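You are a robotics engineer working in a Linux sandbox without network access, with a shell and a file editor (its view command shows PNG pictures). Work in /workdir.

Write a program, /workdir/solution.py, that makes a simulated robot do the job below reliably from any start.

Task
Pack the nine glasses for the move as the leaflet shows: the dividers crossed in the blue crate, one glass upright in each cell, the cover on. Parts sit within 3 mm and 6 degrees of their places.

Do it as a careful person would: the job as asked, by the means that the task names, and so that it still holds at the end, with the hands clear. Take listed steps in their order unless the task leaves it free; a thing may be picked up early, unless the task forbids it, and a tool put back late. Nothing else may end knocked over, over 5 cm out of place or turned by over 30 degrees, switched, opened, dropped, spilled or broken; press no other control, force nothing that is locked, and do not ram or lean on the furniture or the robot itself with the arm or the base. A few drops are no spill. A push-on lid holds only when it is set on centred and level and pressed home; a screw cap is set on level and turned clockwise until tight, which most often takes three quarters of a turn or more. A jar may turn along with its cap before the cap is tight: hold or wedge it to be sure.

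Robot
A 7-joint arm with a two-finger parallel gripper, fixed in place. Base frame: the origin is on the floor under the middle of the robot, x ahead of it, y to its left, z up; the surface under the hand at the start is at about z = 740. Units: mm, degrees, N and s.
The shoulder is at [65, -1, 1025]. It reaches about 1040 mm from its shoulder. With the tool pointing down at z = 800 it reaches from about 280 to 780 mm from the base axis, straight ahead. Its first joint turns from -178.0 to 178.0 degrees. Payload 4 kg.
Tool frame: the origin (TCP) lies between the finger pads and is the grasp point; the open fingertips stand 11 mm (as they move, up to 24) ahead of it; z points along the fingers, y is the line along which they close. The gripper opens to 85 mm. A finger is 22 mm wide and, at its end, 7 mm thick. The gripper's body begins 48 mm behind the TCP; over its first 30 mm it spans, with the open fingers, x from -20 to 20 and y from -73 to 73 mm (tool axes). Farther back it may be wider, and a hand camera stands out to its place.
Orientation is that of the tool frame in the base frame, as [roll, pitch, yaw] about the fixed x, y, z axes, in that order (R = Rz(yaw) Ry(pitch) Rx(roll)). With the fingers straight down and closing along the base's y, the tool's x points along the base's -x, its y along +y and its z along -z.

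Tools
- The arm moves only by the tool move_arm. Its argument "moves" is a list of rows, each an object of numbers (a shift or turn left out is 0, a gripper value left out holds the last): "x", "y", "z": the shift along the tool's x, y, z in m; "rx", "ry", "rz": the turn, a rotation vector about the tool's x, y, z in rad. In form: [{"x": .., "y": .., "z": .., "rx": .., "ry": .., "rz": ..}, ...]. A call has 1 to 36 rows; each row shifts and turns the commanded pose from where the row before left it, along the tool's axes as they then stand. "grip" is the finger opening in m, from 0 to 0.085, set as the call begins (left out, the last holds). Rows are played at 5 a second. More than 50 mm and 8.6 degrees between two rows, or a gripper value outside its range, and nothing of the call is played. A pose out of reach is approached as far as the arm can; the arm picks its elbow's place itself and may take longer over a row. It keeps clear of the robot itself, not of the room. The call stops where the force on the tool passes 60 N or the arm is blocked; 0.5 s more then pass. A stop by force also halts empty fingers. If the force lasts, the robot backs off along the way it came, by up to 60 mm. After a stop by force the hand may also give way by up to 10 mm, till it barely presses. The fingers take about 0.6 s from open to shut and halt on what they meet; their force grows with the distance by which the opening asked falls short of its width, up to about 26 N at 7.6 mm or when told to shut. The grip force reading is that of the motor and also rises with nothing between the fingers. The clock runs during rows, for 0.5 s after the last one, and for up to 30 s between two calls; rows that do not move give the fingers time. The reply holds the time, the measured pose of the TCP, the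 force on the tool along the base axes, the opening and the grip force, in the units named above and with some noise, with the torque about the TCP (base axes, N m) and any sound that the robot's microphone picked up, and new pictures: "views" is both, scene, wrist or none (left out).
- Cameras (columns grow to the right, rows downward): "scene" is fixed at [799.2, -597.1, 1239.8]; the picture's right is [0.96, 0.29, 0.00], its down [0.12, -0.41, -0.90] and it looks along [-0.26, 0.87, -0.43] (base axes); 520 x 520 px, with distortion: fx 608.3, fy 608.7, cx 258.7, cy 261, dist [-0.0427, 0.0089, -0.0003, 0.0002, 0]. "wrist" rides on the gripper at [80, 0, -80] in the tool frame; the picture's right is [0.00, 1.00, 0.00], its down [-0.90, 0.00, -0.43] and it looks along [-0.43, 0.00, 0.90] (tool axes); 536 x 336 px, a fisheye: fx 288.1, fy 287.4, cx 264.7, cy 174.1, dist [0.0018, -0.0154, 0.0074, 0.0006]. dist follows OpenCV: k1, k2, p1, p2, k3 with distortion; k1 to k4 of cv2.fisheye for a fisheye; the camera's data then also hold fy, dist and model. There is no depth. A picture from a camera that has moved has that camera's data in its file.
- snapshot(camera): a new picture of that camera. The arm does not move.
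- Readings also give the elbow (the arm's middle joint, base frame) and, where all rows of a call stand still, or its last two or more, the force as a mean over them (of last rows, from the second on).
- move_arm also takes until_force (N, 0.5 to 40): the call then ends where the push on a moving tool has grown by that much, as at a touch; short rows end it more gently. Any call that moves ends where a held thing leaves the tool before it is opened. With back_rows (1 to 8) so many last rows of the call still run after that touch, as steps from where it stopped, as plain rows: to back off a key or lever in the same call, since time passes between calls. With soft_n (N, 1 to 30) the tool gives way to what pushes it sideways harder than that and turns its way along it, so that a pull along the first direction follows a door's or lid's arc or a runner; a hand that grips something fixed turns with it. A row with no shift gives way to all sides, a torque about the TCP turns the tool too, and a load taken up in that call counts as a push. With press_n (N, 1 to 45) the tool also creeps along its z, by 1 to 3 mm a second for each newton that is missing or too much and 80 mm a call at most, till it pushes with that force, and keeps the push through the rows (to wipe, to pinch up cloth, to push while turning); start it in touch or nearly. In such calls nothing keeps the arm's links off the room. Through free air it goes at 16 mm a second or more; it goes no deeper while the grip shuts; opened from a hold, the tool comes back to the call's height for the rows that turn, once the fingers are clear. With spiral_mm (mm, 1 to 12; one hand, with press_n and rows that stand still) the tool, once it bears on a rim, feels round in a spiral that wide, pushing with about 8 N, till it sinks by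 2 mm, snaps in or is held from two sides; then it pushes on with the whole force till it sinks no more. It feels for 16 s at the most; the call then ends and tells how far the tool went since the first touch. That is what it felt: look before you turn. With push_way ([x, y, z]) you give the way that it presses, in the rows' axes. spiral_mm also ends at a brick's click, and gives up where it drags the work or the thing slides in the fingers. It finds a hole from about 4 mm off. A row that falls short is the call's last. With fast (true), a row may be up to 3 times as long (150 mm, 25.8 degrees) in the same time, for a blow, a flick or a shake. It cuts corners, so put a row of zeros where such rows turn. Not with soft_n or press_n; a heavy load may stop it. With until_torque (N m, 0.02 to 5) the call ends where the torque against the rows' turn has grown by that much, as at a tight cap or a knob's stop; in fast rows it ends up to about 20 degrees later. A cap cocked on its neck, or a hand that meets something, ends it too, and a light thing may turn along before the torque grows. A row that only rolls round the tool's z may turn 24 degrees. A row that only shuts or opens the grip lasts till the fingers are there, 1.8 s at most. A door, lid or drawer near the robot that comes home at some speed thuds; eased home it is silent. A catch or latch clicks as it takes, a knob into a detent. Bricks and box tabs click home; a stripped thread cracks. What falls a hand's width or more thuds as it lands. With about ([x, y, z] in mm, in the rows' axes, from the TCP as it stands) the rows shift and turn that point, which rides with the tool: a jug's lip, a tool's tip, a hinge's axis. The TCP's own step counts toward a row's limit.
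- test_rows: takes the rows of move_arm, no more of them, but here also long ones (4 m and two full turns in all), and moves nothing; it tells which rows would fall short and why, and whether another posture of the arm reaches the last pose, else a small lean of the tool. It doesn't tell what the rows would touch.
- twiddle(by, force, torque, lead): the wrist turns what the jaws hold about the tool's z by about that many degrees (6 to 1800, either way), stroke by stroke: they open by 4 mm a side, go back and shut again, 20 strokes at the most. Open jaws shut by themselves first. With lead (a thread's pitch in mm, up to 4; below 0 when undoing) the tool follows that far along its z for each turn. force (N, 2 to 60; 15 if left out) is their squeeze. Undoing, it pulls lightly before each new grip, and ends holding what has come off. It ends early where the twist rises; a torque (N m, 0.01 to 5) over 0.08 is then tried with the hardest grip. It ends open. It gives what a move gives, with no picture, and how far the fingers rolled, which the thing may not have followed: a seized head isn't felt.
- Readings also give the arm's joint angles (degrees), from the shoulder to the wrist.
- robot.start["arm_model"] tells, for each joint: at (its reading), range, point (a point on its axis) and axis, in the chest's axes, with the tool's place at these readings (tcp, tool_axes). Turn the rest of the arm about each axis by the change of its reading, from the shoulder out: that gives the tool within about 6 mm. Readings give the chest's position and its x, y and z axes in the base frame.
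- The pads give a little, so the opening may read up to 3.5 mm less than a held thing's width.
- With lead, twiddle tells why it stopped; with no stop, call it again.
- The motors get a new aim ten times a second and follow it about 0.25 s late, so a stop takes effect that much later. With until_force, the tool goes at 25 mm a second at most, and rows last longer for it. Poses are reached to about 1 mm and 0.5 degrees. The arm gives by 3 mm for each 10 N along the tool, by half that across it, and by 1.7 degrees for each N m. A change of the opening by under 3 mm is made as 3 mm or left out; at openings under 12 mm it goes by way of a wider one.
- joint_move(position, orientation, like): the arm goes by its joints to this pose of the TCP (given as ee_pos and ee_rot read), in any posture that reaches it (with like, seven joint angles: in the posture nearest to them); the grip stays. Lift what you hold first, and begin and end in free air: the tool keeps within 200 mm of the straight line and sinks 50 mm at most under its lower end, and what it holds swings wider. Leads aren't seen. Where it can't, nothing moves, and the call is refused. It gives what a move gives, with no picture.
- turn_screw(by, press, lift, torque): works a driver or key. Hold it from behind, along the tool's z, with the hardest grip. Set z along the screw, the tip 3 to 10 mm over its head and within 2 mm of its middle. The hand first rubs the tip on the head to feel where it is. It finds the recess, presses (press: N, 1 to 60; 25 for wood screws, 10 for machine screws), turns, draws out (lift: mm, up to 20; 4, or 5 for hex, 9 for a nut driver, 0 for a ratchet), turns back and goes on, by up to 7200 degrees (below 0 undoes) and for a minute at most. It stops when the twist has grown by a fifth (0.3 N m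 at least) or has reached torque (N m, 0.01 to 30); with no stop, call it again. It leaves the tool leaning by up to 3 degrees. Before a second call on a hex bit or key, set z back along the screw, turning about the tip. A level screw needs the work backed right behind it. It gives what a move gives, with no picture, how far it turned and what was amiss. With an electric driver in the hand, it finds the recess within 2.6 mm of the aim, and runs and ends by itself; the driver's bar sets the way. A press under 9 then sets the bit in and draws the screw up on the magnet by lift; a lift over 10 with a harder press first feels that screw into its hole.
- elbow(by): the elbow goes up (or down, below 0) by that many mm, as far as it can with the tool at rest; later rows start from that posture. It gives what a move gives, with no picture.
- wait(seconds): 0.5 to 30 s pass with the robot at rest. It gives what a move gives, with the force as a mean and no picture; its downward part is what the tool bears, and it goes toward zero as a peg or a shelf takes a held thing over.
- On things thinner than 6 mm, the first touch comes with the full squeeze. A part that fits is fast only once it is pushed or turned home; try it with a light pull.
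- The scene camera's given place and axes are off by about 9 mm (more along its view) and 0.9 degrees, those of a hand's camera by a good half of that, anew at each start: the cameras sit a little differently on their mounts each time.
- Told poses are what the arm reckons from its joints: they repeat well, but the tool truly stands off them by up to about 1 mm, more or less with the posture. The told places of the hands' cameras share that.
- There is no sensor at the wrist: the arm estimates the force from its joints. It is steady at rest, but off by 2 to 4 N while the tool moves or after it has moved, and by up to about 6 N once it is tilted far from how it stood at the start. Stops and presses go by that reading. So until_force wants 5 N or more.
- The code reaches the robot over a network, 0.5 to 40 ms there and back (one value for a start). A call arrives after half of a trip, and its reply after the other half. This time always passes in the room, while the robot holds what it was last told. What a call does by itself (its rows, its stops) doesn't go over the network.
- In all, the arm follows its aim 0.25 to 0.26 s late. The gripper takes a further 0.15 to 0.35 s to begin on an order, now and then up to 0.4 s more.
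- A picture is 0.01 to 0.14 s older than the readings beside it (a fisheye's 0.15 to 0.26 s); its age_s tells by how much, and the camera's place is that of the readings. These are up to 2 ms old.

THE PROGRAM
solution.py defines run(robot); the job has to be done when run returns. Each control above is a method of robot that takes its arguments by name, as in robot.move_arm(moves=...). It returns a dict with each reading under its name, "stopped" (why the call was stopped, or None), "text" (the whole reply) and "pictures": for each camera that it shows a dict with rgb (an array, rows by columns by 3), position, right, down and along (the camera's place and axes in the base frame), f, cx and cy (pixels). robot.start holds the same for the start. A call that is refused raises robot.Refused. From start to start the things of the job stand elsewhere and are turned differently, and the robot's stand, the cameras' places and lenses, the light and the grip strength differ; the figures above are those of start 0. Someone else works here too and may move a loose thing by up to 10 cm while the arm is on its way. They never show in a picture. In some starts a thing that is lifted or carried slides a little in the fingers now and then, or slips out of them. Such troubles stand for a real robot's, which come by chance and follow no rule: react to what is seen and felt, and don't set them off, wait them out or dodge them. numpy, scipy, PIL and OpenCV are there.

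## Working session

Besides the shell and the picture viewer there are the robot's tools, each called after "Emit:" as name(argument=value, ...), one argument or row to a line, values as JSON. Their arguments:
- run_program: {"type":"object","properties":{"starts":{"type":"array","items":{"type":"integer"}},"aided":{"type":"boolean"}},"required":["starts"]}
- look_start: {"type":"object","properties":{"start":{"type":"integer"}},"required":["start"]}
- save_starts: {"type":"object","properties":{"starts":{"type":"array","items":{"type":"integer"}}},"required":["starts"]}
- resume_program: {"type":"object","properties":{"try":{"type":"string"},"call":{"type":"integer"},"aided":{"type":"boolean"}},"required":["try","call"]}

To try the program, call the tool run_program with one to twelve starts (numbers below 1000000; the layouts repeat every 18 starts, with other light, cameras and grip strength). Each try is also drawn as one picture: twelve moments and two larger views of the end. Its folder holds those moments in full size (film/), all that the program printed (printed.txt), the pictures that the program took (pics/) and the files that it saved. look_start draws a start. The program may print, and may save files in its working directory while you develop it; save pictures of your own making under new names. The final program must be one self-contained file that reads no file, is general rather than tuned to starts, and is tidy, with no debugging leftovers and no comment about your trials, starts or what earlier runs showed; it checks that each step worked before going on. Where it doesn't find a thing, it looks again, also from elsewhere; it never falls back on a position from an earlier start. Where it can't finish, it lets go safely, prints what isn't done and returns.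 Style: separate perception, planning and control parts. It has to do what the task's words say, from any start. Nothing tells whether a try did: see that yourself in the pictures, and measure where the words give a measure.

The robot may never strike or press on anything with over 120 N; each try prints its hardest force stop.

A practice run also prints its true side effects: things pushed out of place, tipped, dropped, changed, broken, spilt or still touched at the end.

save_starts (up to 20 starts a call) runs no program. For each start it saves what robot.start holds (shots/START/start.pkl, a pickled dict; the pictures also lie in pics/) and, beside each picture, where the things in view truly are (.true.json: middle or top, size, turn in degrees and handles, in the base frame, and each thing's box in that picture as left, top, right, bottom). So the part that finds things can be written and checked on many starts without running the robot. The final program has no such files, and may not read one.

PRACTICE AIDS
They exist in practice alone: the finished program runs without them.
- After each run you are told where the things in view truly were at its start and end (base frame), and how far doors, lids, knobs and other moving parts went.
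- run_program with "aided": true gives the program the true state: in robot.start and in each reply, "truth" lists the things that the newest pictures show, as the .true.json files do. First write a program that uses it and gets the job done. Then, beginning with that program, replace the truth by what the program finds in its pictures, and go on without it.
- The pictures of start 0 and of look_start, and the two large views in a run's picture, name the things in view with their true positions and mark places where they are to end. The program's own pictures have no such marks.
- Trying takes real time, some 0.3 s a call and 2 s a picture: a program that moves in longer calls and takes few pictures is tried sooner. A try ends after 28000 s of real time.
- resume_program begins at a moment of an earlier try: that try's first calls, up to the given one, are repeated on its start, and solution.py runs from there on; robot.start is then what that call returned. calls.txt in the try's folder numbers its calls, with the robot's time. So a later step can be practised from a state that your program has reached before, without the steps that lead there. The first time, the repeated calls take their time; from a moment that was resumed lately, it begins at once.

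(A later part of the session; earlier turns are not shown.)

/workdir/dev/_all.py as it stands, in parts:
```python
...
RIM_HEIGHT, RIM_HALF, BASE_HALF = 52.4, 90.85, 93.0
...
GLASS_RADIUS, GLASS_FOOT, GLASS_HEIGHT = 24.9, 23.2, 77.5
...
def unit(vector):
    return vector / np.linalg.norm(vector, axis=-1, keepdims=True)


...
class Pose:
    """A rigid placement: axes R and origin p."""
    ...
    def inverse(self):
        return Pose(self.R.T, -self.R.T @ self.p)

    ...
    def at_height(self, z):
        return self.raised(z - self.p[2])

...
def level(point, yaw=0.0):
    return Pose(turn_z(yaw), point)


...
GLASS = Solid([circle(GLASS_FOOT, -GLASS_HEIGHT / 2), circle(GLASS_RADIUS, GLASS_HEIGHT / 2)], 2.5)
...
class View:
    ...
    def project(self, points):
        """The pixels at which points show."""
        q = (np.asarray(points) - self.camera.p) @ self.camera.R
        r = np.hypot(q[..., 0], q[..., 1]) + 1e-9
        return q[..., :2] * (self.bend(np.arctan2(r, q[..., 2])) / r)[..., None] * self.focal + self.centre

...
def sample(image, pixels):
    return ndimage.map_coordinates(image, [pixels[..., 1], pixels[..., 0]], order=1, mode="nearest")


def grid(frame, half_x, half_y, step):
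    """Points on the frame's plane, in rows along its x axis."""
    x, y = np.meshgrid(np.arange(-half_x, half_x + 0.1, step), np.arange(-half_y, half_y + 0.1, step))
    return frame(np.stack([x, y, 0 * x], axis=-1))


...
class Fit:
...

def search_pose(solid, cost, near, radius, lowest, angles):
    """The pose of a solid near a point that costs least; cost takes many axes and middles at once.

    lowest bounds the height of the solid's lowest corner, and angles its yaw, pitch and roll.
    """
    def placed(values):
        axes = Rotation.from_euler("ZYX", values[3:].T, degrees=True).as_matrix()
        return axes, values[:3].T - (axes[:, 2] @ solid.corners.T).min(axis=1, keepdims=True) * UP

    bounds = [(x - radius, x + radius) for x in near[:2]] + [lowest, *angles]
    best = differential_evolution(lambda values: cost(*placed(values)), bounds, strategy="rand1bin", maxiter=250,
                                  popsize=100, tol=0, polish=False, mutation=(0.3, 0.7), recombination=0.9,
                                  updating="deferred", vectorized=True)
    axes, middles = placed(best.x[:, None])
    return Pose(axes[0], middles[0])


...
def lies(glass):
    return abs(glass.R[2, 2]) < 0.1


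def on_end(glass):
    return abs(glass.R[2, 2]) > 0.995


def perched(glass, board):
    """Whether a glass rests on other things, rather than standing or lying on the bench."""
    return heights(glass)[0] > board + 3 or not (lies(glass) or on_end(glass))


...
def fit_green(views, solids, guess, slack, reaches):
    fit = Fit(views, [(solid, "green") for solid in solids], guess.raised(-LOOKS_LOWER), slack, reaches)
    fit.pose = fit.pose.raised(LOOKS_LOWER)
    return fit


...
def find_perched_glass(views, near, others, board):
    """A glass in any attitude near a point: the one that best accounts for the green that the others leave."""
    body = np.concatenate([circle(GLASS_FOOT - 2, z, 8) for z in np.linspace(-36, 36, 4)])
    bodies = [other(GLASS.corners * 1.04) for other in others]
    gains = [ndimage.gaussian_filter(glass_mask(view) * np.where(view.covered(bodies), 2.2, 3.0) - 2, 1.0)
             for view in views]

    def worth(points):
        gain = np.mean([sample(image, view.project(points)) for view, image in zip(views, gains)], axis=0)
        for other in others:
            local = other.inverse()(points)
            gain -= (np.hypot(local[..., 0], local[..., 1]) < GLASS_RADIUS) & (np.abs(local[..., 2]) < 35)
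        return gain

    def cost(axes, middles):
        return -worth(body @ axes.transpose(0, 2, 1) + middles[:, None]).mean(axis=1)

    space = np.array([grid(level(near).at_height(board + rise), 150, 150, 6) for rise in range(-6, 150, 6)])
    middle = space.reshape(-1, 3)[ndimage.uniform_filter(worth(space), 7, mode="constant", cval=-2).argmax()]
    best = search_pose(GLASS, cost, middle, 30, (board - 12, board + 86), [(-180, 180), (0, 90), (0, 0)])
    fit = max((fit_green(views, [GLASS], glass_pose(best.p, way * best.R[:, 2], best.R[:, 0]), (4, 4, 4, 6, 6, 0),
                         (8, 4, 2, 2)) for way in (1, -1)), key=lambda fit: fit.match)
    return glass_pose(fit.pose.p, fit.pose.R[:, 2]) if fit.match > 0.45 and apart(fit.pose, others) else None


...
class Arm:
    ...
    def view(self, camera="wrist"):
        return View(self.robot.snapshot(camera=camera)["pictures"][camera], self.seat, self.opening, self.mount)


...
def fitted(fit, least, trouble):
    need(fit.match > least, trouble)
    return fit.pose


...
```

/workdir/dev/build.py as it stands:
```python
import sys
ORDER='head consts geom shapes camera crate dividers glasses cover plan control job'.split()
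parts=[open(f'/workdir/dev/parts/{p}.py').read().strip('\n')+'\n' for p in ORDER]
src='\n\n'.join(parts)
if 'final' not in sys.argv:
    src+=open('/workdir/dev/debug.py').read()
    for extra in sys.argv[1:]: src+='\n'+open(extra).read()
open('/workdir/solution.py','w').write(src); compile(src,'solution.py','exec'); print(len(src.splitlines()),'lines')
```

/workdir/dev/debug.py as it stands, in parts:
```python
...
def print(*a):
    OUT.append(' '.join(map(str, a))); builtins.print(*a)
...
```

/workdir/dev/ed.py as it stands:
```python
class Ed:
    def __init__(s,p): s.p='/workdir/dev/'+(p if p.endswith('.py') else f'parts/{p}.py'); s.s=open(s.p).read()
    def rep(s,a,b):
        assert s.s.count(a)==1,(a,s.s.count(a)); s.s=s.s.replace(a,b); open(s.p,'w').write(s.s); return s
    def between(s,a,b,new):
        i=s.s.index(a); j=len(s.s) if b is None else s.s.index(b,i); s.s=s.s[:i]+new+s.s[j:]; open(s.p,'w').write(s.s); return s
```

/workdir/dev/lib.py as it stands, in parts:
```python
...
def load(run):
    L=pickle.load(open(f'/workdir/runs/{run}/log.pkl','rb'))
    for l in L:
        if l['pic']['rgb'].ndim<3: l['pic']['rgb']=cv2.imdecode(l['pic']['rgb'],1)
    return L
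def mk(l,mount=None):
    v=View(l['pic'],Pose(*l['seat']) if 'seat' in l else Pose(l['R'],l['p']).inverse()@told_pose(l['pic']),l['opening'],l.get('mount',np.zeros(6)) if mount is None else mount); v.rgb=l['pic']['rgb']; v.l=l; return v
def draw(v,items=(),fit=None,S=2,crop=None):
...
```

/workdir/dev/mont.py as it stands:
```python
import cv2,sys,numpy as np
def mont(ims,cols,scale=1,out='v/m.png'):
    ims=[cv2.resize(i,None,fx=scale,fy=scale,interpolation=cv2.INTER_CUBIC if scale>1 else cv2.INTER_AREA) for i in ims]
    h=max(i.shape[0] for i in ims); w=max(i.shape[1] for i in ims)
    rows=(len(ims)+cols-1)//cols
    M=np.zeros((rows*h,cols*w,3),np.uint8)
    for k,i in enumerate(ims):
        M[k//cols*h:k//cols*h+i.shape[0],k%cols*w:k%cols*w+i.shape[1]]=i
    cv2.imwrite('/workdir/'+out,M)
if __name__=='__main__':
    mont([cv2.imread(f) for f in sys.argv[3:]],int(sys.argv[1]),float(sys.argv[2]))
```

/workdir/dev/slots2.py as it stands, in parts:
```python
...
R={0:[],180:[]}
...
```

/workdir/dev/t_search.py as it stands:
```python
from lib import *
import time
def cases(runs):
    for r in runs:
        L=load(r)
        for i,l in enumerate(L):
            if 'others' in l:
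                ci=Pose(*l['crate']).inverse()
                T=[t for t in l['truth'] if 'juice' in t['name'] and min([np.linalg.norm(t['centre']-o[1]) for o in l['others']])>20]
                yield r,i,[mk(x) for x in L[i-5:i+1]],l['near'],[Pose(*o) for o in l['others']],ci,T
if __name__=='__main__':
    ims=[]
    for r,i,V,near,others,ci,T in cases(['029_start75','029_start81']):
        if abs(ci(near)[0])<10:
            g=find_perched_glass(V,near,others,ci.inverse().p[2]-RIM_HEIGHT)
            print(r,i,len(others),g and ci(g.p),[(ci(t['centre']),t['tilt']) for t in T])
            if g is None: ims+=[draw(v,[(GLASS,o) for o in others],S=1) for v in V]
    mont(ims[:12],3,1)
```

View /workdir/v/m.png

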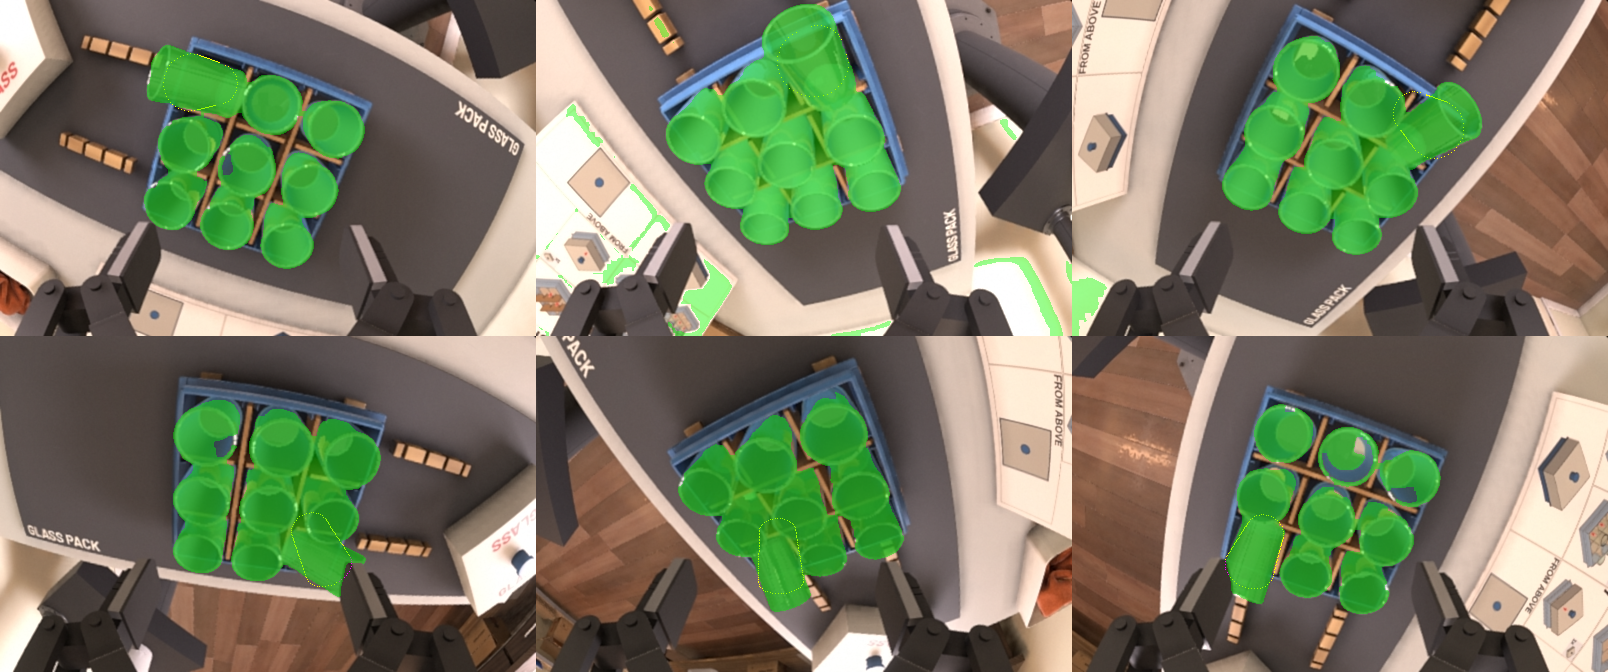

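```bash
cd /workdir/dev; cat > e1.py <<'E'
from ed import Ed
g=Ed('glasses')
g.between('''    def worth(points):''','    best = search_pose(GLASS','''    def worth(points):
        taken = np.zeros(points.shape[:-1])
        for other in others:
            local = other.inverse()(points)
            taken += (np.hypot(local[..., 0], local[..., 1]) < GLASS_RADIUS) & (np.abs(local[..., 2]) < 35)
        return np.array([sample(image, view.project(points)) for view, image in zip(views, gains)]) - taken

    def cost(axes, middles):
        sight = np.array([middles - view.camera.p for view in views])
        end_on = np.abs(np.sum(axes[..., 2] * unit(sight), axis=-1))
        area = (np.sqrt(1 - np.minimum(end_on, 1) ** 2) + end_on / 2) / np.sum(sight ** 2, axis=-1)
        return -np.sum(area * worth(body @ axes.transpose(0, 2, 1) + middles[:, None]).mean(axis=-1), axis=0)

    space = np.array([grid(level(near).at_height(board + rise), 150, 150, 6) for rise in range(-6, 150, 6)])
    filled = ndimage.uniform_filter(worth(space).mean(axis=0), 7, mode="constant", cval=-2)
    middle = space.reshape(-1, 3)[filled.argmax()]
''')
c=Ed('camera')
c.rep("maxiter=250,\n                                  popsize=100,","maxiter=250,\n                                  popsize=size,")
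c.rep("def search_pose(solid, cost, near, radius, lowest, angles):","def search_pose(solid, cost, near, radius, lowest, angles):")
c.rep("popsize=size,","popsize=radius,")
E
python e1.py; cat > t.py <<'E'
from t_search import *
from multiprocessing import Pool
import lib
def one(r):
    out=[]
    for r,i,V,near,others,ci,T in cases([r]):
        t0=time.time(); g=find_perched_glass(V,near,others,ci.inverse().p[2]-RIM_HEIGHT)
        m=g and fit_green(V,[GLASS],g,(1,1,1,1,1,0),(2,)).match
        out.append(f"{r} {i} {ci(near)[0]:.0f} n{len(others)} {g and (ci(g.p).round(),round(np.degrees(np.arccos(g.R[2,2]))),float(round(m,2)))} truth {[(ci(t['centre']).round(),t['tilt']) for t in T]} {time.time()-t0:.1f}".replace('array',''))
    return out
for o in Pool(2).map(one,sorted(f.split('/')[-1] for f in glob.glob('/workdir/runs/02[89]_*'))): print('\n'.join(o))
E
time python t.py
```

```text
028_start75 49 0 n8 (([  4., -69.,  17.]), 56, 0.79) truth [(([  4., -68.,  18.]), 56)] 4.5
028_start75 63 0 n8 (([  4., -69.,  17.]), 56, 0.77) truth [(([  5., -68.,  18.]), 56)] 4.5
028_start75 77 0 n8 (([  4., -68.,  17.]), 56, 0.78) truth [(([  4., -68.,  18.]), 56)] 4.6
028_start75 91 0 n8 (([  4., -69.,  17.]), 56, 0.79) truth [(([  4., -68.,  18.]), 56)] 4.6
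028_start75 105 0 n8 (([  4., -68.,  17.]), 55, 0.74) truth [(([  5., -68.,  18.]), 56)] 4.6
028_start76 49 0 n8 (([-60., -70.,  17.]), 50, 0.69) truth [(([-60., -69.,  18.]), 50)] 5.2
028_start76 73 0 n8 (([-50., -62.,  17.]), 53, 0.7) truth [(([-51., -61.,  17.]), 54)] 5.1
028_start76 102 0 n8 (([-47.,   2.,  18.]), 46, 0.58) truth [(([-48.,   3.,  18.]), 47)] 5.2
028_start76 116 0 n8 (([-47.,   2.,  18.]), 46, 0.62) truth [(([-48.,   3.,  18.]), 47)] 5.3
028_start76 130 0 n8 (([-47.,   2.,  18.]), 46, 0.61) truth [(([-48.,   3.,  18.]), 47)] 5.4
028_start76 144 0 n8 (([-48.,   3.,  18.]), 46, 0.63) truth [(([-48.,   3.,  18.]), 47)] 5.1
028_start76 158 0 n8 (([-47.,   2.,  18.]), 46, 0.67) truth [(([-48.,   3.,  18.]), 47)] 5.0
028_start78 54 0 n8 (([11., 60., 17.]), 46, 0.62) truth [(([10., 61., 17.]), 48)] 4.9
028_start78 78 0 n8 (([-19., 127., -16.]), 180, 0.64) truth [(([-20., 129., -14.]), 180)] 4.8
028_start78 93 0 n8 (([-19., 127., -16.]), 179, 0.6) truth [(([-19., 129., -14.]), 180)] 4.7
028_start78 115 0 n8 (([-19., 127., -16.]), 180, 0.65) truth [(([-19., 129., -14.]), 180)] 4.7
028_start78 159 0 n8 (([-19., 127., -16.]), 180, 0.63) truth [(([-19., 129., -14.]), 180)] 5.0
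028_start78 195 0 n8 (([-19., 127., -16.]), 180, 0.65) truth [(([-19., 129., -14.]), 180)] 5.0
028_start78 209 0 n8 (([-19., 127., -16.]), 179, 0.62) truth [(([-19., 129., -14.]), 180)] 5.4
028_start78 223 0 n8 (([-19., 127., -16.]), 180, 0.66) truth [(([-19., 129., -14.]), 180)] 5.2
028_start78 237 0 n8 (([-19., 127., -16.]), 180, 0.59) truth [(([-19., 129., -14.]), 180)] 4.8
028_start78 251 0 n8 (([-19., 127., -16.]), 179, 0.65) truth [(([-19., 129., -14.]), 180)] 5.1
028_start79 54 0 n8 (([-57., -11.,  18.]), 43, 0.68) truth [(([-57., -10.,  19.]), 44)] 4.9
029_start75 49 0 n8 (([ 9., -5., 17.]), 54, 0.66) truth [(([ 8., -6., 17.]), 54)] 4.4
029_start75 111 0 n8 (([ 58., -51.,  18.]), 117, 0.8) truth [(([ 59., -52.,  20.]), 116)] 5.0
029_start75 135 0 n8 (([-50., -63.,  18.]), 51, 0.72) truth [(([-50., -64.,  18.]), 51)] 5.0
029_start75 172 0 n8 (([ 68., -56.,  17.]), 52, 0.67) truth [(([ 68., -57.,  18.]), 53)] 4.9
029_start75 178 -200 n8 None truth [(([ 68., -57.,  18.]), 53)] 5.0
029_start75 184 200 n8 (([ 69., -57.,  17.]), 53, 0.69) truth [(([ 68., -57.,  18.]), 53)] 4.8
029_start76 110 0 n8 (([ 11., -17.,  69.]), 0, 0.58) truth [(([ 11., -17.,  69.]), 0)] 5.8
029_start76 125 0 n8 (([ 11., -17.,  69.]), 0, 0.55) truth [(([ 11., -16.,  69.]), 0)] 5.4
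029_start76 192 0 n8 (([ 72., -55.,  19.]), 47, 0.68) truth [(([ 71., -54.,  19.]), 48)] 5.2
029_start76 207 0 n8 (([ 72., -55.,  20.]), 47, 0.66) truth [(([ 71., -54.,  19.]), 48)] 5.6
029_start80 69 0 n8 (([69., 60., 17.]), 51, 0.69) truth [(([69., 61., 17.]), 51)] 4.9
029_start80 174 0 n8 (([ 10., -56.,  16.]), 49, 0.65) truth [(([  9., -56.,  17.]), 50)] 5.1
029_start80 189 0 n8 (([ 11., -56.,  17.]), 49, 0.62) truth [(([ 10., -56.,  17.]), 50)] 4.0
029_start80 207 0 n8 (([ 10., -56.,  16.]), 49, 0.6) truth [(([ 10., -56.,  17.]), 50)] 5.6
029_start81 65 0 n8 (([ 4.,  2., 24.]), 87, 0.57) truth [(([ 3.,  2., 26.]), 88)] 5.0
029_start81 71 -200 n8 None truth [(([ 3.,  2., 26.]), 88)] 4.9
029_start81 77 200 n8 (([ 4.,  1., 24.]), 85, 0.59) truth [(([ 3.,  2., 26.]), 88)] 4.9
029_start81 83 -400 n8 None truth [(([ 3.,  2., 26.]), 88)] 5.2
029_start81 108 0 n7 (([ 8., -4., 18.]), 51, 0.58) truth [(([ 6., -5., 19.]), 52), (([68., 56., 19.]), 49)] 4.9
029_start81 114 -200 n8 None truth [(([68., 56., 19.]), 49)] 5.0
029_start81 120 200 n8 (([70., 57., 17.]), 49, 0.63) truth [(([68., 56., 19.]), 49)] 5.1
029_start81 139 0 n7 (([71., 55., 17.]), 47, 0.66) truth [(([ 8., -7., 18.]), 50), (([69., 54., 18.]), 49)] 4.8
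029_start81 145 -200 n8 None truth [(([69., 54., 18.]), 49)] 5.7
029_start81 151 200 n8 (([73., 57., 14.]), 44, 0.56) truth [(([69., 54., 18.]), 49)] 5.1
029_start81 170 0 n7 (([10., -2., 17.]), 48, 0.61) truth [(([ 8., -4., 18.]), 49), (([67., 57., 18.]), 56)] 4.9
029_start81 176 -200 n8 None truth [(([67., 57., 18.]), 56)] 5.0
029_start82 65 0 n8 (([-16.,  35.,  42.]), 0, 0.62) truth [(([-18.,  35.,  41.]), 0)] 4.9
029_start82 117 0 n8 None truth [(([ -13., -436., -735.]), 89)] 4.6
029_start82 123 -200 n8 None truth [(([ -13., -436., -735.]), 89)] 5.5
029_start82 129 200 n8 None truth [(([ -13., -436., -735.]), 89)] 5.3
029_start82 135 -400 n8 None truth [(([ -13., -436., -735.]), 89)] 4.7
029_start82 155 0 n8 None truth [(([ -14., -436., -735.]), 89)] 5.3
029_start82 161 -200 n8 None truth [(([ -14., -436., -735.]), 89)] 5.2
029_start82 167 200 n8 None truth [(([ -14., -436., -735.]), 89)] 5.2
029_start83 49 0 n8 (([-32.,  12.,  42.]), 0, 0.6) truth [(([-32.,  12.,  43.]), 0)] 4.9
029_start83 76 0 n8 (([-31.,  65.,  53.]), 89, 0.58) truth [(([-30.,  64.,  55.]), 89)] 4.8
029_start83 114 0 n8 (([42.,  1., 25.]), 89, 0.62) truth [(([42.,  1., 27.]), 89)] 4.9
029_start83 138 0 n8 (([ 15., -14.,  56.]), 62, 0.57) truth [(([ 14., -14.,  58.]), 64)] 4.8
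real	3m1.329s
user	5m15.039s
sys	0m7.007s
```

```bash
cd /workdir/runs; for r in 029_start75 029_start76 029_start80 029_start81 029_start83; do echo == $r; grep -B5 "^glass .: the [gfa]\|does not sit in\|does not go" $r/out.txt | cut -c1-200 ; done
```

```text
== 029_start75
    crate [546.2 170.2 803.9] -44.8 mount [ 7.3 -0.9 -9.5 -0.   0.1 -0.6] cover None dividers []
    glasses 7 [(-355, -17, 'up'), (-252, 54, 'up'), (-253, -31, 'up'), (-337, 54, 'up'), (-327, -107, 'up'), (-253, -115, 'up'), (8, 197, -121)]
    call 246 SLOW 13.8 rows 12
    #71 call 247 pack_glass/fill_cell/advance_glass/insert_glass/close_in/go 
      fit 0.01 [the glass has moved] in crate [-254.   -32.4  -13.6] up [0. 0.] - truth [57.2 60.1 -0.8] tilt 0
glass 3: the glass has moved
== 029_start76
    #110 call 390 pack_glass/recount/search_glass/look/go JOINTS [-3.4, 57.6, -87.0, 79.1, 47.4, 94.1, 94.4] model [  7.   77.1 140.1]
  found (array([ 11., -17.,  69.]), 0, -87) truth [(array([ 11., -17.,  69.]), 0, -153.0)]
    call 391 SLOW 14.0 rows 24
    #111 call 392 pack_glass/fill_cell/advance_glass/insert_glass/close_in/go JOINTS [0.9, 33.9, -53.4, 91.0, 28.2, 69.8, -21.8] model [ 0.2 64.   3.8]
      fit 0.46 [the glass has moved] in crate [ 11.1 -17.4  69. ] up [0.3 0.2] - truth [-0.4 -0.7 -0.3] tilt 0
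glass 6: the glass has moved
--
    #192 call 712 pack_glass/recount/search_glass/look/go JOINTS [-0.6, 46.8, -68.5, 79.4, 33.6, 84.9, 105.4] model [  6.6  76.8 139.7]
  found (array([ 72., -55.,  19.]), 47, -22) truth [(array([ 71., -54.,  19.]), 48, 100.0)]
    call 713 SLOW 16.9 rows 31
    #193 call 714 pack_glass/fill_cell/advance_glass/insert_glass/close_in/go 
      fit 0.39 [the glass has moved] in crate [ 71.9 -55.3  18.8] up [42.   0.8] - truth [-0.2 -1.4 -0.5] tilt 48
glass 9: the glass has moved
== 029_start80
    call 447 t=715.2 pack_glass/fill_cell/advance_glass/bring_over/lower p=[337.7, 374.4, 785.8] F=[-0.4, -0.8, 2.9] op=49.3 stop=stopped in row 7: the force on the tool changed by as much a 
    call 452 SLOW 6.3 rows 2
    #125 call 454 pack_glass/fill_cell/advance_glass/bring_over/close_in/go 
      fit 0.79 [the glass has moved] in crate [-152.3  193.2  -40.4] up [57.3 -0. ] - truth [-1.3  0.1  0.2] tilt 89
    call 459 t=740.1 pack_glass/fill_cell/advance_glass/bring_over/take_glass/surround p=[536.2, 449.5, 788.8] F=[-1.0, 0.1, 2.6] op=61.9 stop=stopped in row 10: the force on the tool changed by as mu
glass 7: the fingers met something on their way to the part
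--
    glasses 3 [(-479, 31, 135), (-153, 193, 137), (-260, -7, -45)]
    call 480 SLOW 14.6 rows 20
    #134 call 481 pack_glass/fill_cell/advance_glass/bring_over/close_in/go 
      fit 0.84 [the glass has moved] in crate [-151.8  192.4  -40.4] up [57.3 -0. ] - truth [-1.4 -0.2  0.2] tilt 89
    call 483 t=791.2 pack_glass/fill_cell/advance_glass/bring_over/take_glass/surround p=[536.5, 448.0, 781.7] F=[0.1, -0.5, 0.2] op=61.9 stop=stopped in row 11: the force on the tool changed by as mu
glass 7: the fingers met something on their way to the part
--
    #174 call 620 pack_glass/recount/search_glass/look/go JOINTS [-5.6, 43.0, -53.4, 74.4, 24.6, 82.6, 114.3] model [  7.   78.9 139.6]
  found (array([ 10., -56.,  16.]), 49, -45) truth [(array([  9., -56.,  17.]), 50, 79.0)]
    call 621 SLOW 13.0 rows 27
    #175 call 622 pack_glass/fill_cell/advance_glass/insert_glass/close_in/go 
      fit 0.40 [the glass has moved] in crate [  9.7 -56.6  16.6] up [43.4  0. ] - truth [ 0.1 -0.5 -0.9] tilt 50
glass 8: the glass has moved
--
    call 657 SLOW 1.8 rows 1
    #192 call 659 pack_glass/fill_cell/advance_glass/insert_glass/hold_glass JOINTS [-20.7, 66.1, -39.6, 68.9, -3.3, 85.5, 22.4] model [31.3 92.5 44.1]
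      fit 0.30 [the glass is not betwe] in crate [ 10.  -56.1  17. ] up [-10.9  42.8] - truth [ 0.1 -0.3 -0.4] tilt 50
    #193 call 662 pack_glass/fill_cell/advance_glass/insert_glass/align 
      fit 0.23 [the part does not sit ] in crate [ -0.3 -60.1  83.5] up [-0.6  0.4] - truth [0.2 0.4 0.1] tilt 0
glass 8: the part does not sit in the fingers as it did
== 029_start81
      fit 0.57 [the glass is not betwe] in crate [ 8.  -4.2 16.1] up [ 0.4 44.9] - truth [ 1.7 -0.7 -1.9] tilt 53
    #124 call 384 pack_glass/fill_cell/advance_glass/insert_glass/align 
      fit 0.47 [the part does not sit ] in crate [52.1 54.2 84.2] up [-12.5  -0.2] - truth [-5.9  0.2 -4.8] tilt 7
    #125 call 389 pack_glass/fill_cell/advance_glass/insert_glass/align 
      fit 0.52 [the part does not sit ] in crate [61.9 62.5 86.5] up [4.6 0.3] - truth [-0.9  0.2 -3.5] tilt 5
glass 3: the arm cannot reach the pose
--
      fit 0.55 [the part does not sit ] in crate [54.3 59.  83.9] up [-2.7 -0.4] - truth [-4.7 -0.  -5.1] tilt 0
    #156 call 472 pack_glass/fill_cell/advance_glass/insert_glass/align 
      fit 0.55 [the part does not sit ] in crate [58.8 59.7 84. ] up [ 0.3 -0.1] - truth [-3.9  0.4 -4. ] tilt 3
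    call 477 t=899.8 pack_glass/fill_cell/advance_glass/insert_glass/lower p=[633.0, 168.5, 927.5] F=[0.2, 0.9, 3.0] op=47.6 stop=stopped in row 3: the force on the tool changed by as much a 
    call 480 t=903.2 pack_glass/fill_cell/advance_glass/insert_glass/lower p=[632.6, 167.7, 927.6] F=[-0.5, 0.5, 2.2] op=47.6 stop=stopped in row 4: the force on the tool changed by as much a 
glass 3: the part does not go all the way down
== 029_start83
      fit 0.69 [the glass is not betwe] in crate [-31.7  64.5  52.2] up [57.3  0. ] - truth [-0.9  0.9 -2.3] tilt 89
    call 261 SLOW 1.8 rows 1
    call 265 t=488.3 pack_glass/fill_cell/advance_glass/bring_over/lower p=[438.1, 416.6, 783.8] F=[1.0, -1.1, 0.3] op=47.3 stop=stopped in row 7: the force on the tool changed by as much a 
    #79 call 272 pack_glass/fill_cell/advance_glass/insert_glass/close_in/go 
      fit 0.05 [the glass has moved] in crate [-251.9 -107.5  -25.6] up [0. 0.] - truth [-16.4  51.2 -13.2] tilt 0
glass 3: the glass has moved
```

```bash
cd /workdir/dev; grep -A12 "#134 call" ../runs/029_start80/out.txt | cut -c1-220; grep -A14 "#143 call\|#142 call" ../runs/029_start80/out.txt | cut -c1-220 | head -20; cat > t.py <<'E'
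from lib import *
L=load('029_start80')
for i in (125,134,143,144):
    l=L[i]; t=Pose(l['R'],l['p']); ci=Pose(*l['crate']).inverse(); print(l['tag'],ci(t.p),(ci@t).heading,(ci@t).lean,l['q'])
mont([draw(mk(L[i]),S=1) for i in (125,134,143,144)]+[cv2.imread(f) for f in sorted(glob.glob('../runs/029_start80/film/*'))[6:8]],3,1)
E
python t.py; cd ../runs; cat 02[567]*/out.txt | grep "part does not sit \]" | awk '{print $2}' | sort -n | head -20 | tr '\n' ' '
```

```text
    #134 call 481 pack_glass/fill_cell/advance_glass/bring_over/close_in/go 
      fit 0.84 [the glass has moved] in crate [-151.8  192.4  -40.4] up [57.3 -0. ] - truth [-1.4 -0.2  0.2] tilt 89
    call 483 t=791.2 pack_glass/fill_cell/advance_glass/bring_over/take_glass/surround p=[536.5, 448.0, 781.7] F=[0.1, -0.5, 0.2] op=61.9 stop=stopped in row 11: the force on the tool changed by as much  
glass 7: the fingers met something on their way to the part
    #135 call 487 pack_glass/recount/check_crate/look_down/look/go JOINTS [-29.2, 17.2, -48.1, 116.2, 1.7, 30.2, 28.8] model [25.6 33.3 54.6]
    #136 call 489 pack_glass/recount/look_down/look/go 
    #137 call 491 pack_glass/recount/look_down/look/go 
    #138 call 493 pack_glass/recount/look_down/look/go 
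    #139 call 495 pack_glass/recount/look_down/look/go 
    #140 call 497 pack_glass/recount/look_down/look/go JOINTS [15.6, -14.6, -38.5, 130.6, -8.3, 36.4, -4.4] model [14.8 37.2 31.7]
    #141 call 499 pack_glass/recount/look_down/look/go JOINTS [44.4, 30.5, -50.0, 92.0, 48.9, 56.6, -65.5] model [18.5 44.8 42.6]
    #142 call 501 pack_glass/recount/look_down/look/go 
    crate [508.6 205.5 804.6] -44.85 mount [ 4.9  3.2 -3.2  0.   0.2 -0.3] cover None dividers []
    #142 call 501 pack_glass/recount/look_down/look/go 
    crate [508.6 205.5 804.6] -44.85 mount [ 4.9  3.2 -3.2  0.   0.2 -0.3] cover None dividers []
    glasses 3 [(-478, 30, 135), (-153, 193, 137), (-259, -7, -45)]
    call 502 SLOW 14.2 rows 21
    #143 call 503 pack_glass/fill_cell/advance_glass/bring_over/close_in/go JOINTS [33.5, 61.1, -28.7, 48.6, 25.7, 75.5, -97.5] model [ 0.  72.8 85.5]
      fit 0.76 [the glass has moved] in crate [-151.7  192.4  -40.4] up [57.3 -0. ] - truth [-1.2 -0.2  0.2] tilt 89
    call 506 t=838.1 pack_glass/fill_cell/advance_glass/bring_over/take_glass/surround p=[536.3, 448.6, 775.4] F=[-2.6, -1.1, 3.3] op=61.9 stop=None 
    #144 call 507 pack_glass/fill_cell/advance_glass/bring_over/take_glass JOINTS [32.9, 65.0, -28.1, 53.5, 28.0, 66.8, -99.9] model [ 0.3 63.6 86.1]
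      fit 0.72 [the glass is not betwe] in crate [-152.1  192.2  -40.4] up [57.3 -0. ] - truth [-1.7 -0.   0.2] tilt 89
    call 512 t=850.9 pack_glass/fill_cell/advance_glass/bring_over/lower p=[254.6, 318.2, 786.4] F=[-1.6, 1.7, 1.1] op=47.3 stop=stopped in row 6: the force on the tool changed by as much a 
    #145 call 519 pack_glass/fill_cell/advance_glass/stand_up/close_in/go JOINTS [-15.8, 88.0, -85.5, 95.2, 44.2, 62.0, 68.5] model [ 48.2  66.1 146.6]
      fit 0.82 [the glass has moved] in crate [-258.7   -7.3  -28.3] up [57.3  0. ] - truth [ 0.1 -1.2  0.2] tilt 89
    call 522 t=865.5 pack_glass/fill_cell/advance_glass/stand_up/take_glass/surround p=[324.6, 377.1, 780.2] F=[0.7, -1.1, 2.7] op=66.4 stop=None 
    #146 call 523 pack_glass/fill_cell/advance_glass/stand_up/take_glass JOINTS [-11.8, 91.0, -81.8, 98.2, 48.9, 54.5, 65.9] model [ 54.5  60.1 151.8]
      fit 0.90 [the glass is not betwe] in crate [-258.3   -7.1  -28.3] up [57.3  0. ] - truth [ 0.5 -1.4  0.2] tilt 89
    call 524 SLOW 1.8 rows 1
    #147 call 526 pack_glass/fill_cell/advance_glass/stand_up/hold_glass JOINTS [-11.8, 91.0, -81.8, 98.1, 48.7, 54.7, 65.9] model [ 54.3  60.2 151.4]
      fit 0.63 [the glass is not betwe] in crate [-258.2   -7.9  -28.3] up [57.3  0. ] - truth [ 1.  -1.   0.2] tilt 89
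    #148 call 529 pack_glass/fill_cell/advance_glass/stand_up/align JOINTS [53.2, 61.8, -45.8, 85.6, 63.9, 93.1, 15.9] model [35.4 70.  35.6]
pack_glass/fill_cell/advance_glass/bring_over/close_in/go [-154.42  192.78   39.55] 2.711165907626469 [-0.01  0.2  -0.  ] [36.5, 59.2, -18.9, 49.7, 16.7, 73.3, -93.6]
pack_glass/fill_cell/advance_glass/bring_over/close_in/go [-151.48  192.02   40.65] 2.5811606835325227 [0.1 0.  0. ] [41.4, 57.6, -4.6, 50.4, 4.1, 72.0, -87.3]
pack_glass/fill_cell/advance_glass/bring_over/close_in/go [-153.41  192.89   38.75] 2.7536949708948075 [-0.3  -0.01 -0.  ] [33.5, 61.1, -28.7, 48.6, 25.7, 75.5, -97.5]
pack_glass/fill_cell/advance_glass/bring_over/take_glass [-151.86  191.89  -29.15] 2.354218571398295 [ 0.21 -0.29 -0.  ] [32.9, 65.0, -28.1, 53.5, 28.0, 66.8, -99.9]
0.45 0.48 0.50 0.51 0.52 0.52 0.53 0.53 0.53 0.53 0.53 0.54 0.54 0.55 0.55 0.55 0.56 0.56 0.56 0.56 
```

View /workdir/v/m.png

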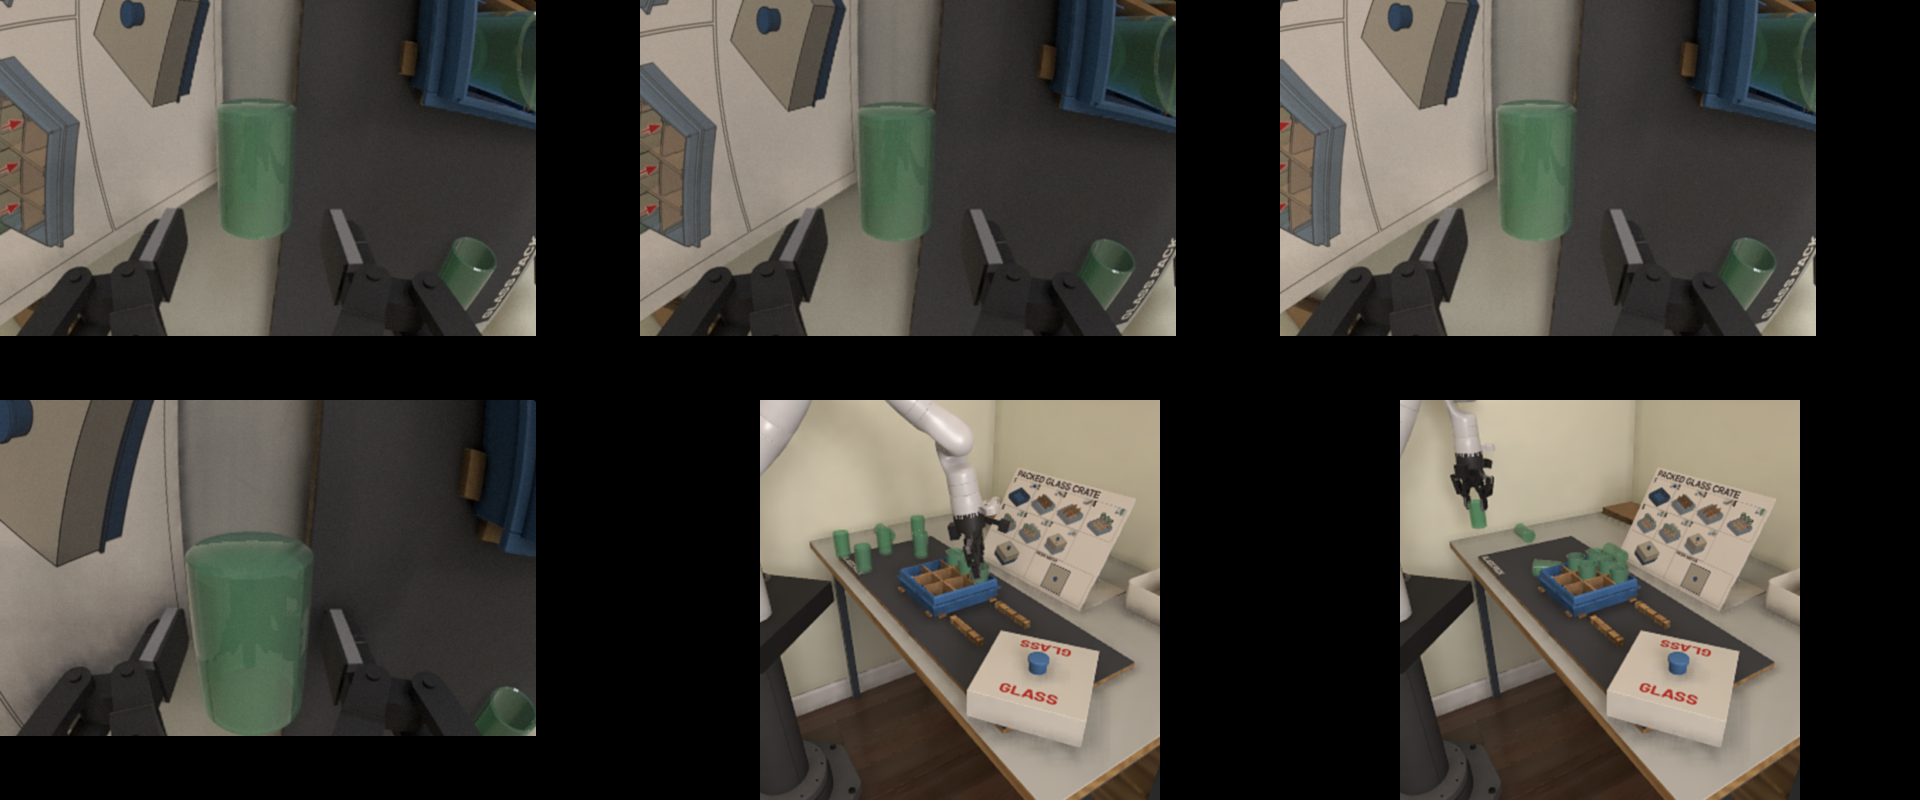

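```bash
cd /workdir/dev; cat > e1.py <<'E'
from ed import Ed
j=Ed('job')
j.rep('''        seen = fitted(fit, 0.55 if on_end(glass) else 0.4, "the glass has moved")
''','''        least = 0.3 if perched(glass, self.board) else 0.4 if lies(glass) else 0.55
        seen = fitted(fit, least, "the glass has moved")
''')
c=Ed('camera')
c.rep("    lowest bounds the height","    radius (whole mm) also sets how many poses are tried; lowest bounds the height")
c.rep("lowest corner, and angles its yaw, pitch and roll.","lowest corner,\n    and angles its yaw, pitch and roll.")
E
python e1.py; awk 'length>120' parts/*.py; sed -n '/^def search_pose/,$p' parts/camera.py; cat inj3.py; python build.py
```

```text
def search_pose(solid, cost, near, radius, lowest, angles):
    """The pose of a solid near a point that costs least; cost takes many axes and middles at once.

    radius (whole mm) also sets how many poses are tried; lowest bounds the height of the solid's lowest corner,
    and angles its yaw, pitch and roll.
    """
    def placed(values):
        axes = Rotation.from_euler("ZYX", values[3:].T, degrees=True).as_matrix()
        return axes, values[:3].T - (axes[:, 2] @ solid.corners.T).min(axis=1, keepdims=True) * UP

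    bounds = [(x - radius, x + radius) for x in near[:2]] + [lowest, *angles]
    best = differential_evolution(lambda values: cost(*placed(values)), bounds, strategy="rand1bin", maxiter=250,
                                  popsize=radius, tol=0, polish=False, mutation=(0.3, 0.7), recombination=0.9,
                                  updating="deferred", vectorized=True)
    axes, middles = placed(best.x[:, None])
    return Pose(axes[0], middles[0])
_carry = Job.carry
def div_truth(job): return [(job.crate.inverse()(t['centre']).round().tolist(), t['yaw'], t['tilt']) for t in STATE['truth'] if 'divider' in t['name']]
def drop_carry(self, goal):
    arm = self.arm; rng = STATE.setdefault('rng', np.random.default_rng(int(abs(arm.mount[0]) * 1e6)))
    k = STATE.setdefault('k', rng.integers(1, 5))
    if self.steps[0][0] == f'divider {k}' and 'dropped' not in STATE:
        STATE['dropped'] = 1
        side = rng.choice([-1, 1]); u = self.crate.R[:, 0]
        arm.move(arm.pose.raised(22), step=25.0)
        foot = arm.pose.p - 42 * UP
        turn = Pose(turn_by(np.cross(UP, u) * side * 12), foot + u * side * rng.uniform(2, 5)) @ Pose(np.eye(3), -foot)
        arm.move(turn @ arm.pose); arm.open(12); arm.move(arm.pose.backed(50))
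        print('DROP', k, side)
        raise Setback('injected drop')
    _carry(self, goal)
Job.carry = drop_carry
_rec = Job.search_divider
def spy_rec(self):
    _rec(self); ci = self.crate.inverse()
    print('  found', [(ci(d.p).round().tolist(), round(np.degrees(np.arcsin(abs(d.R[2, 1])))), s) for d, s in self.dividers][-1:], 'truth', [t for t in div_truth(self) if t[0][2] not in range(-28, -20)])
    STATE['ns'] = STATE.get('ns', 0) + 1
    if STATE['ns'] > 12: raise GiveUp()
Job.search_divider = spy_rec
_pack = Job.pack_glass
def stop_pack(self, cell):
    self.check_crate(); print('dividers', div_truth(self)); self.steps = self.steps[:1]; raise GiveUp()
Job.pack_glass = stop_pack
1820 lines
```

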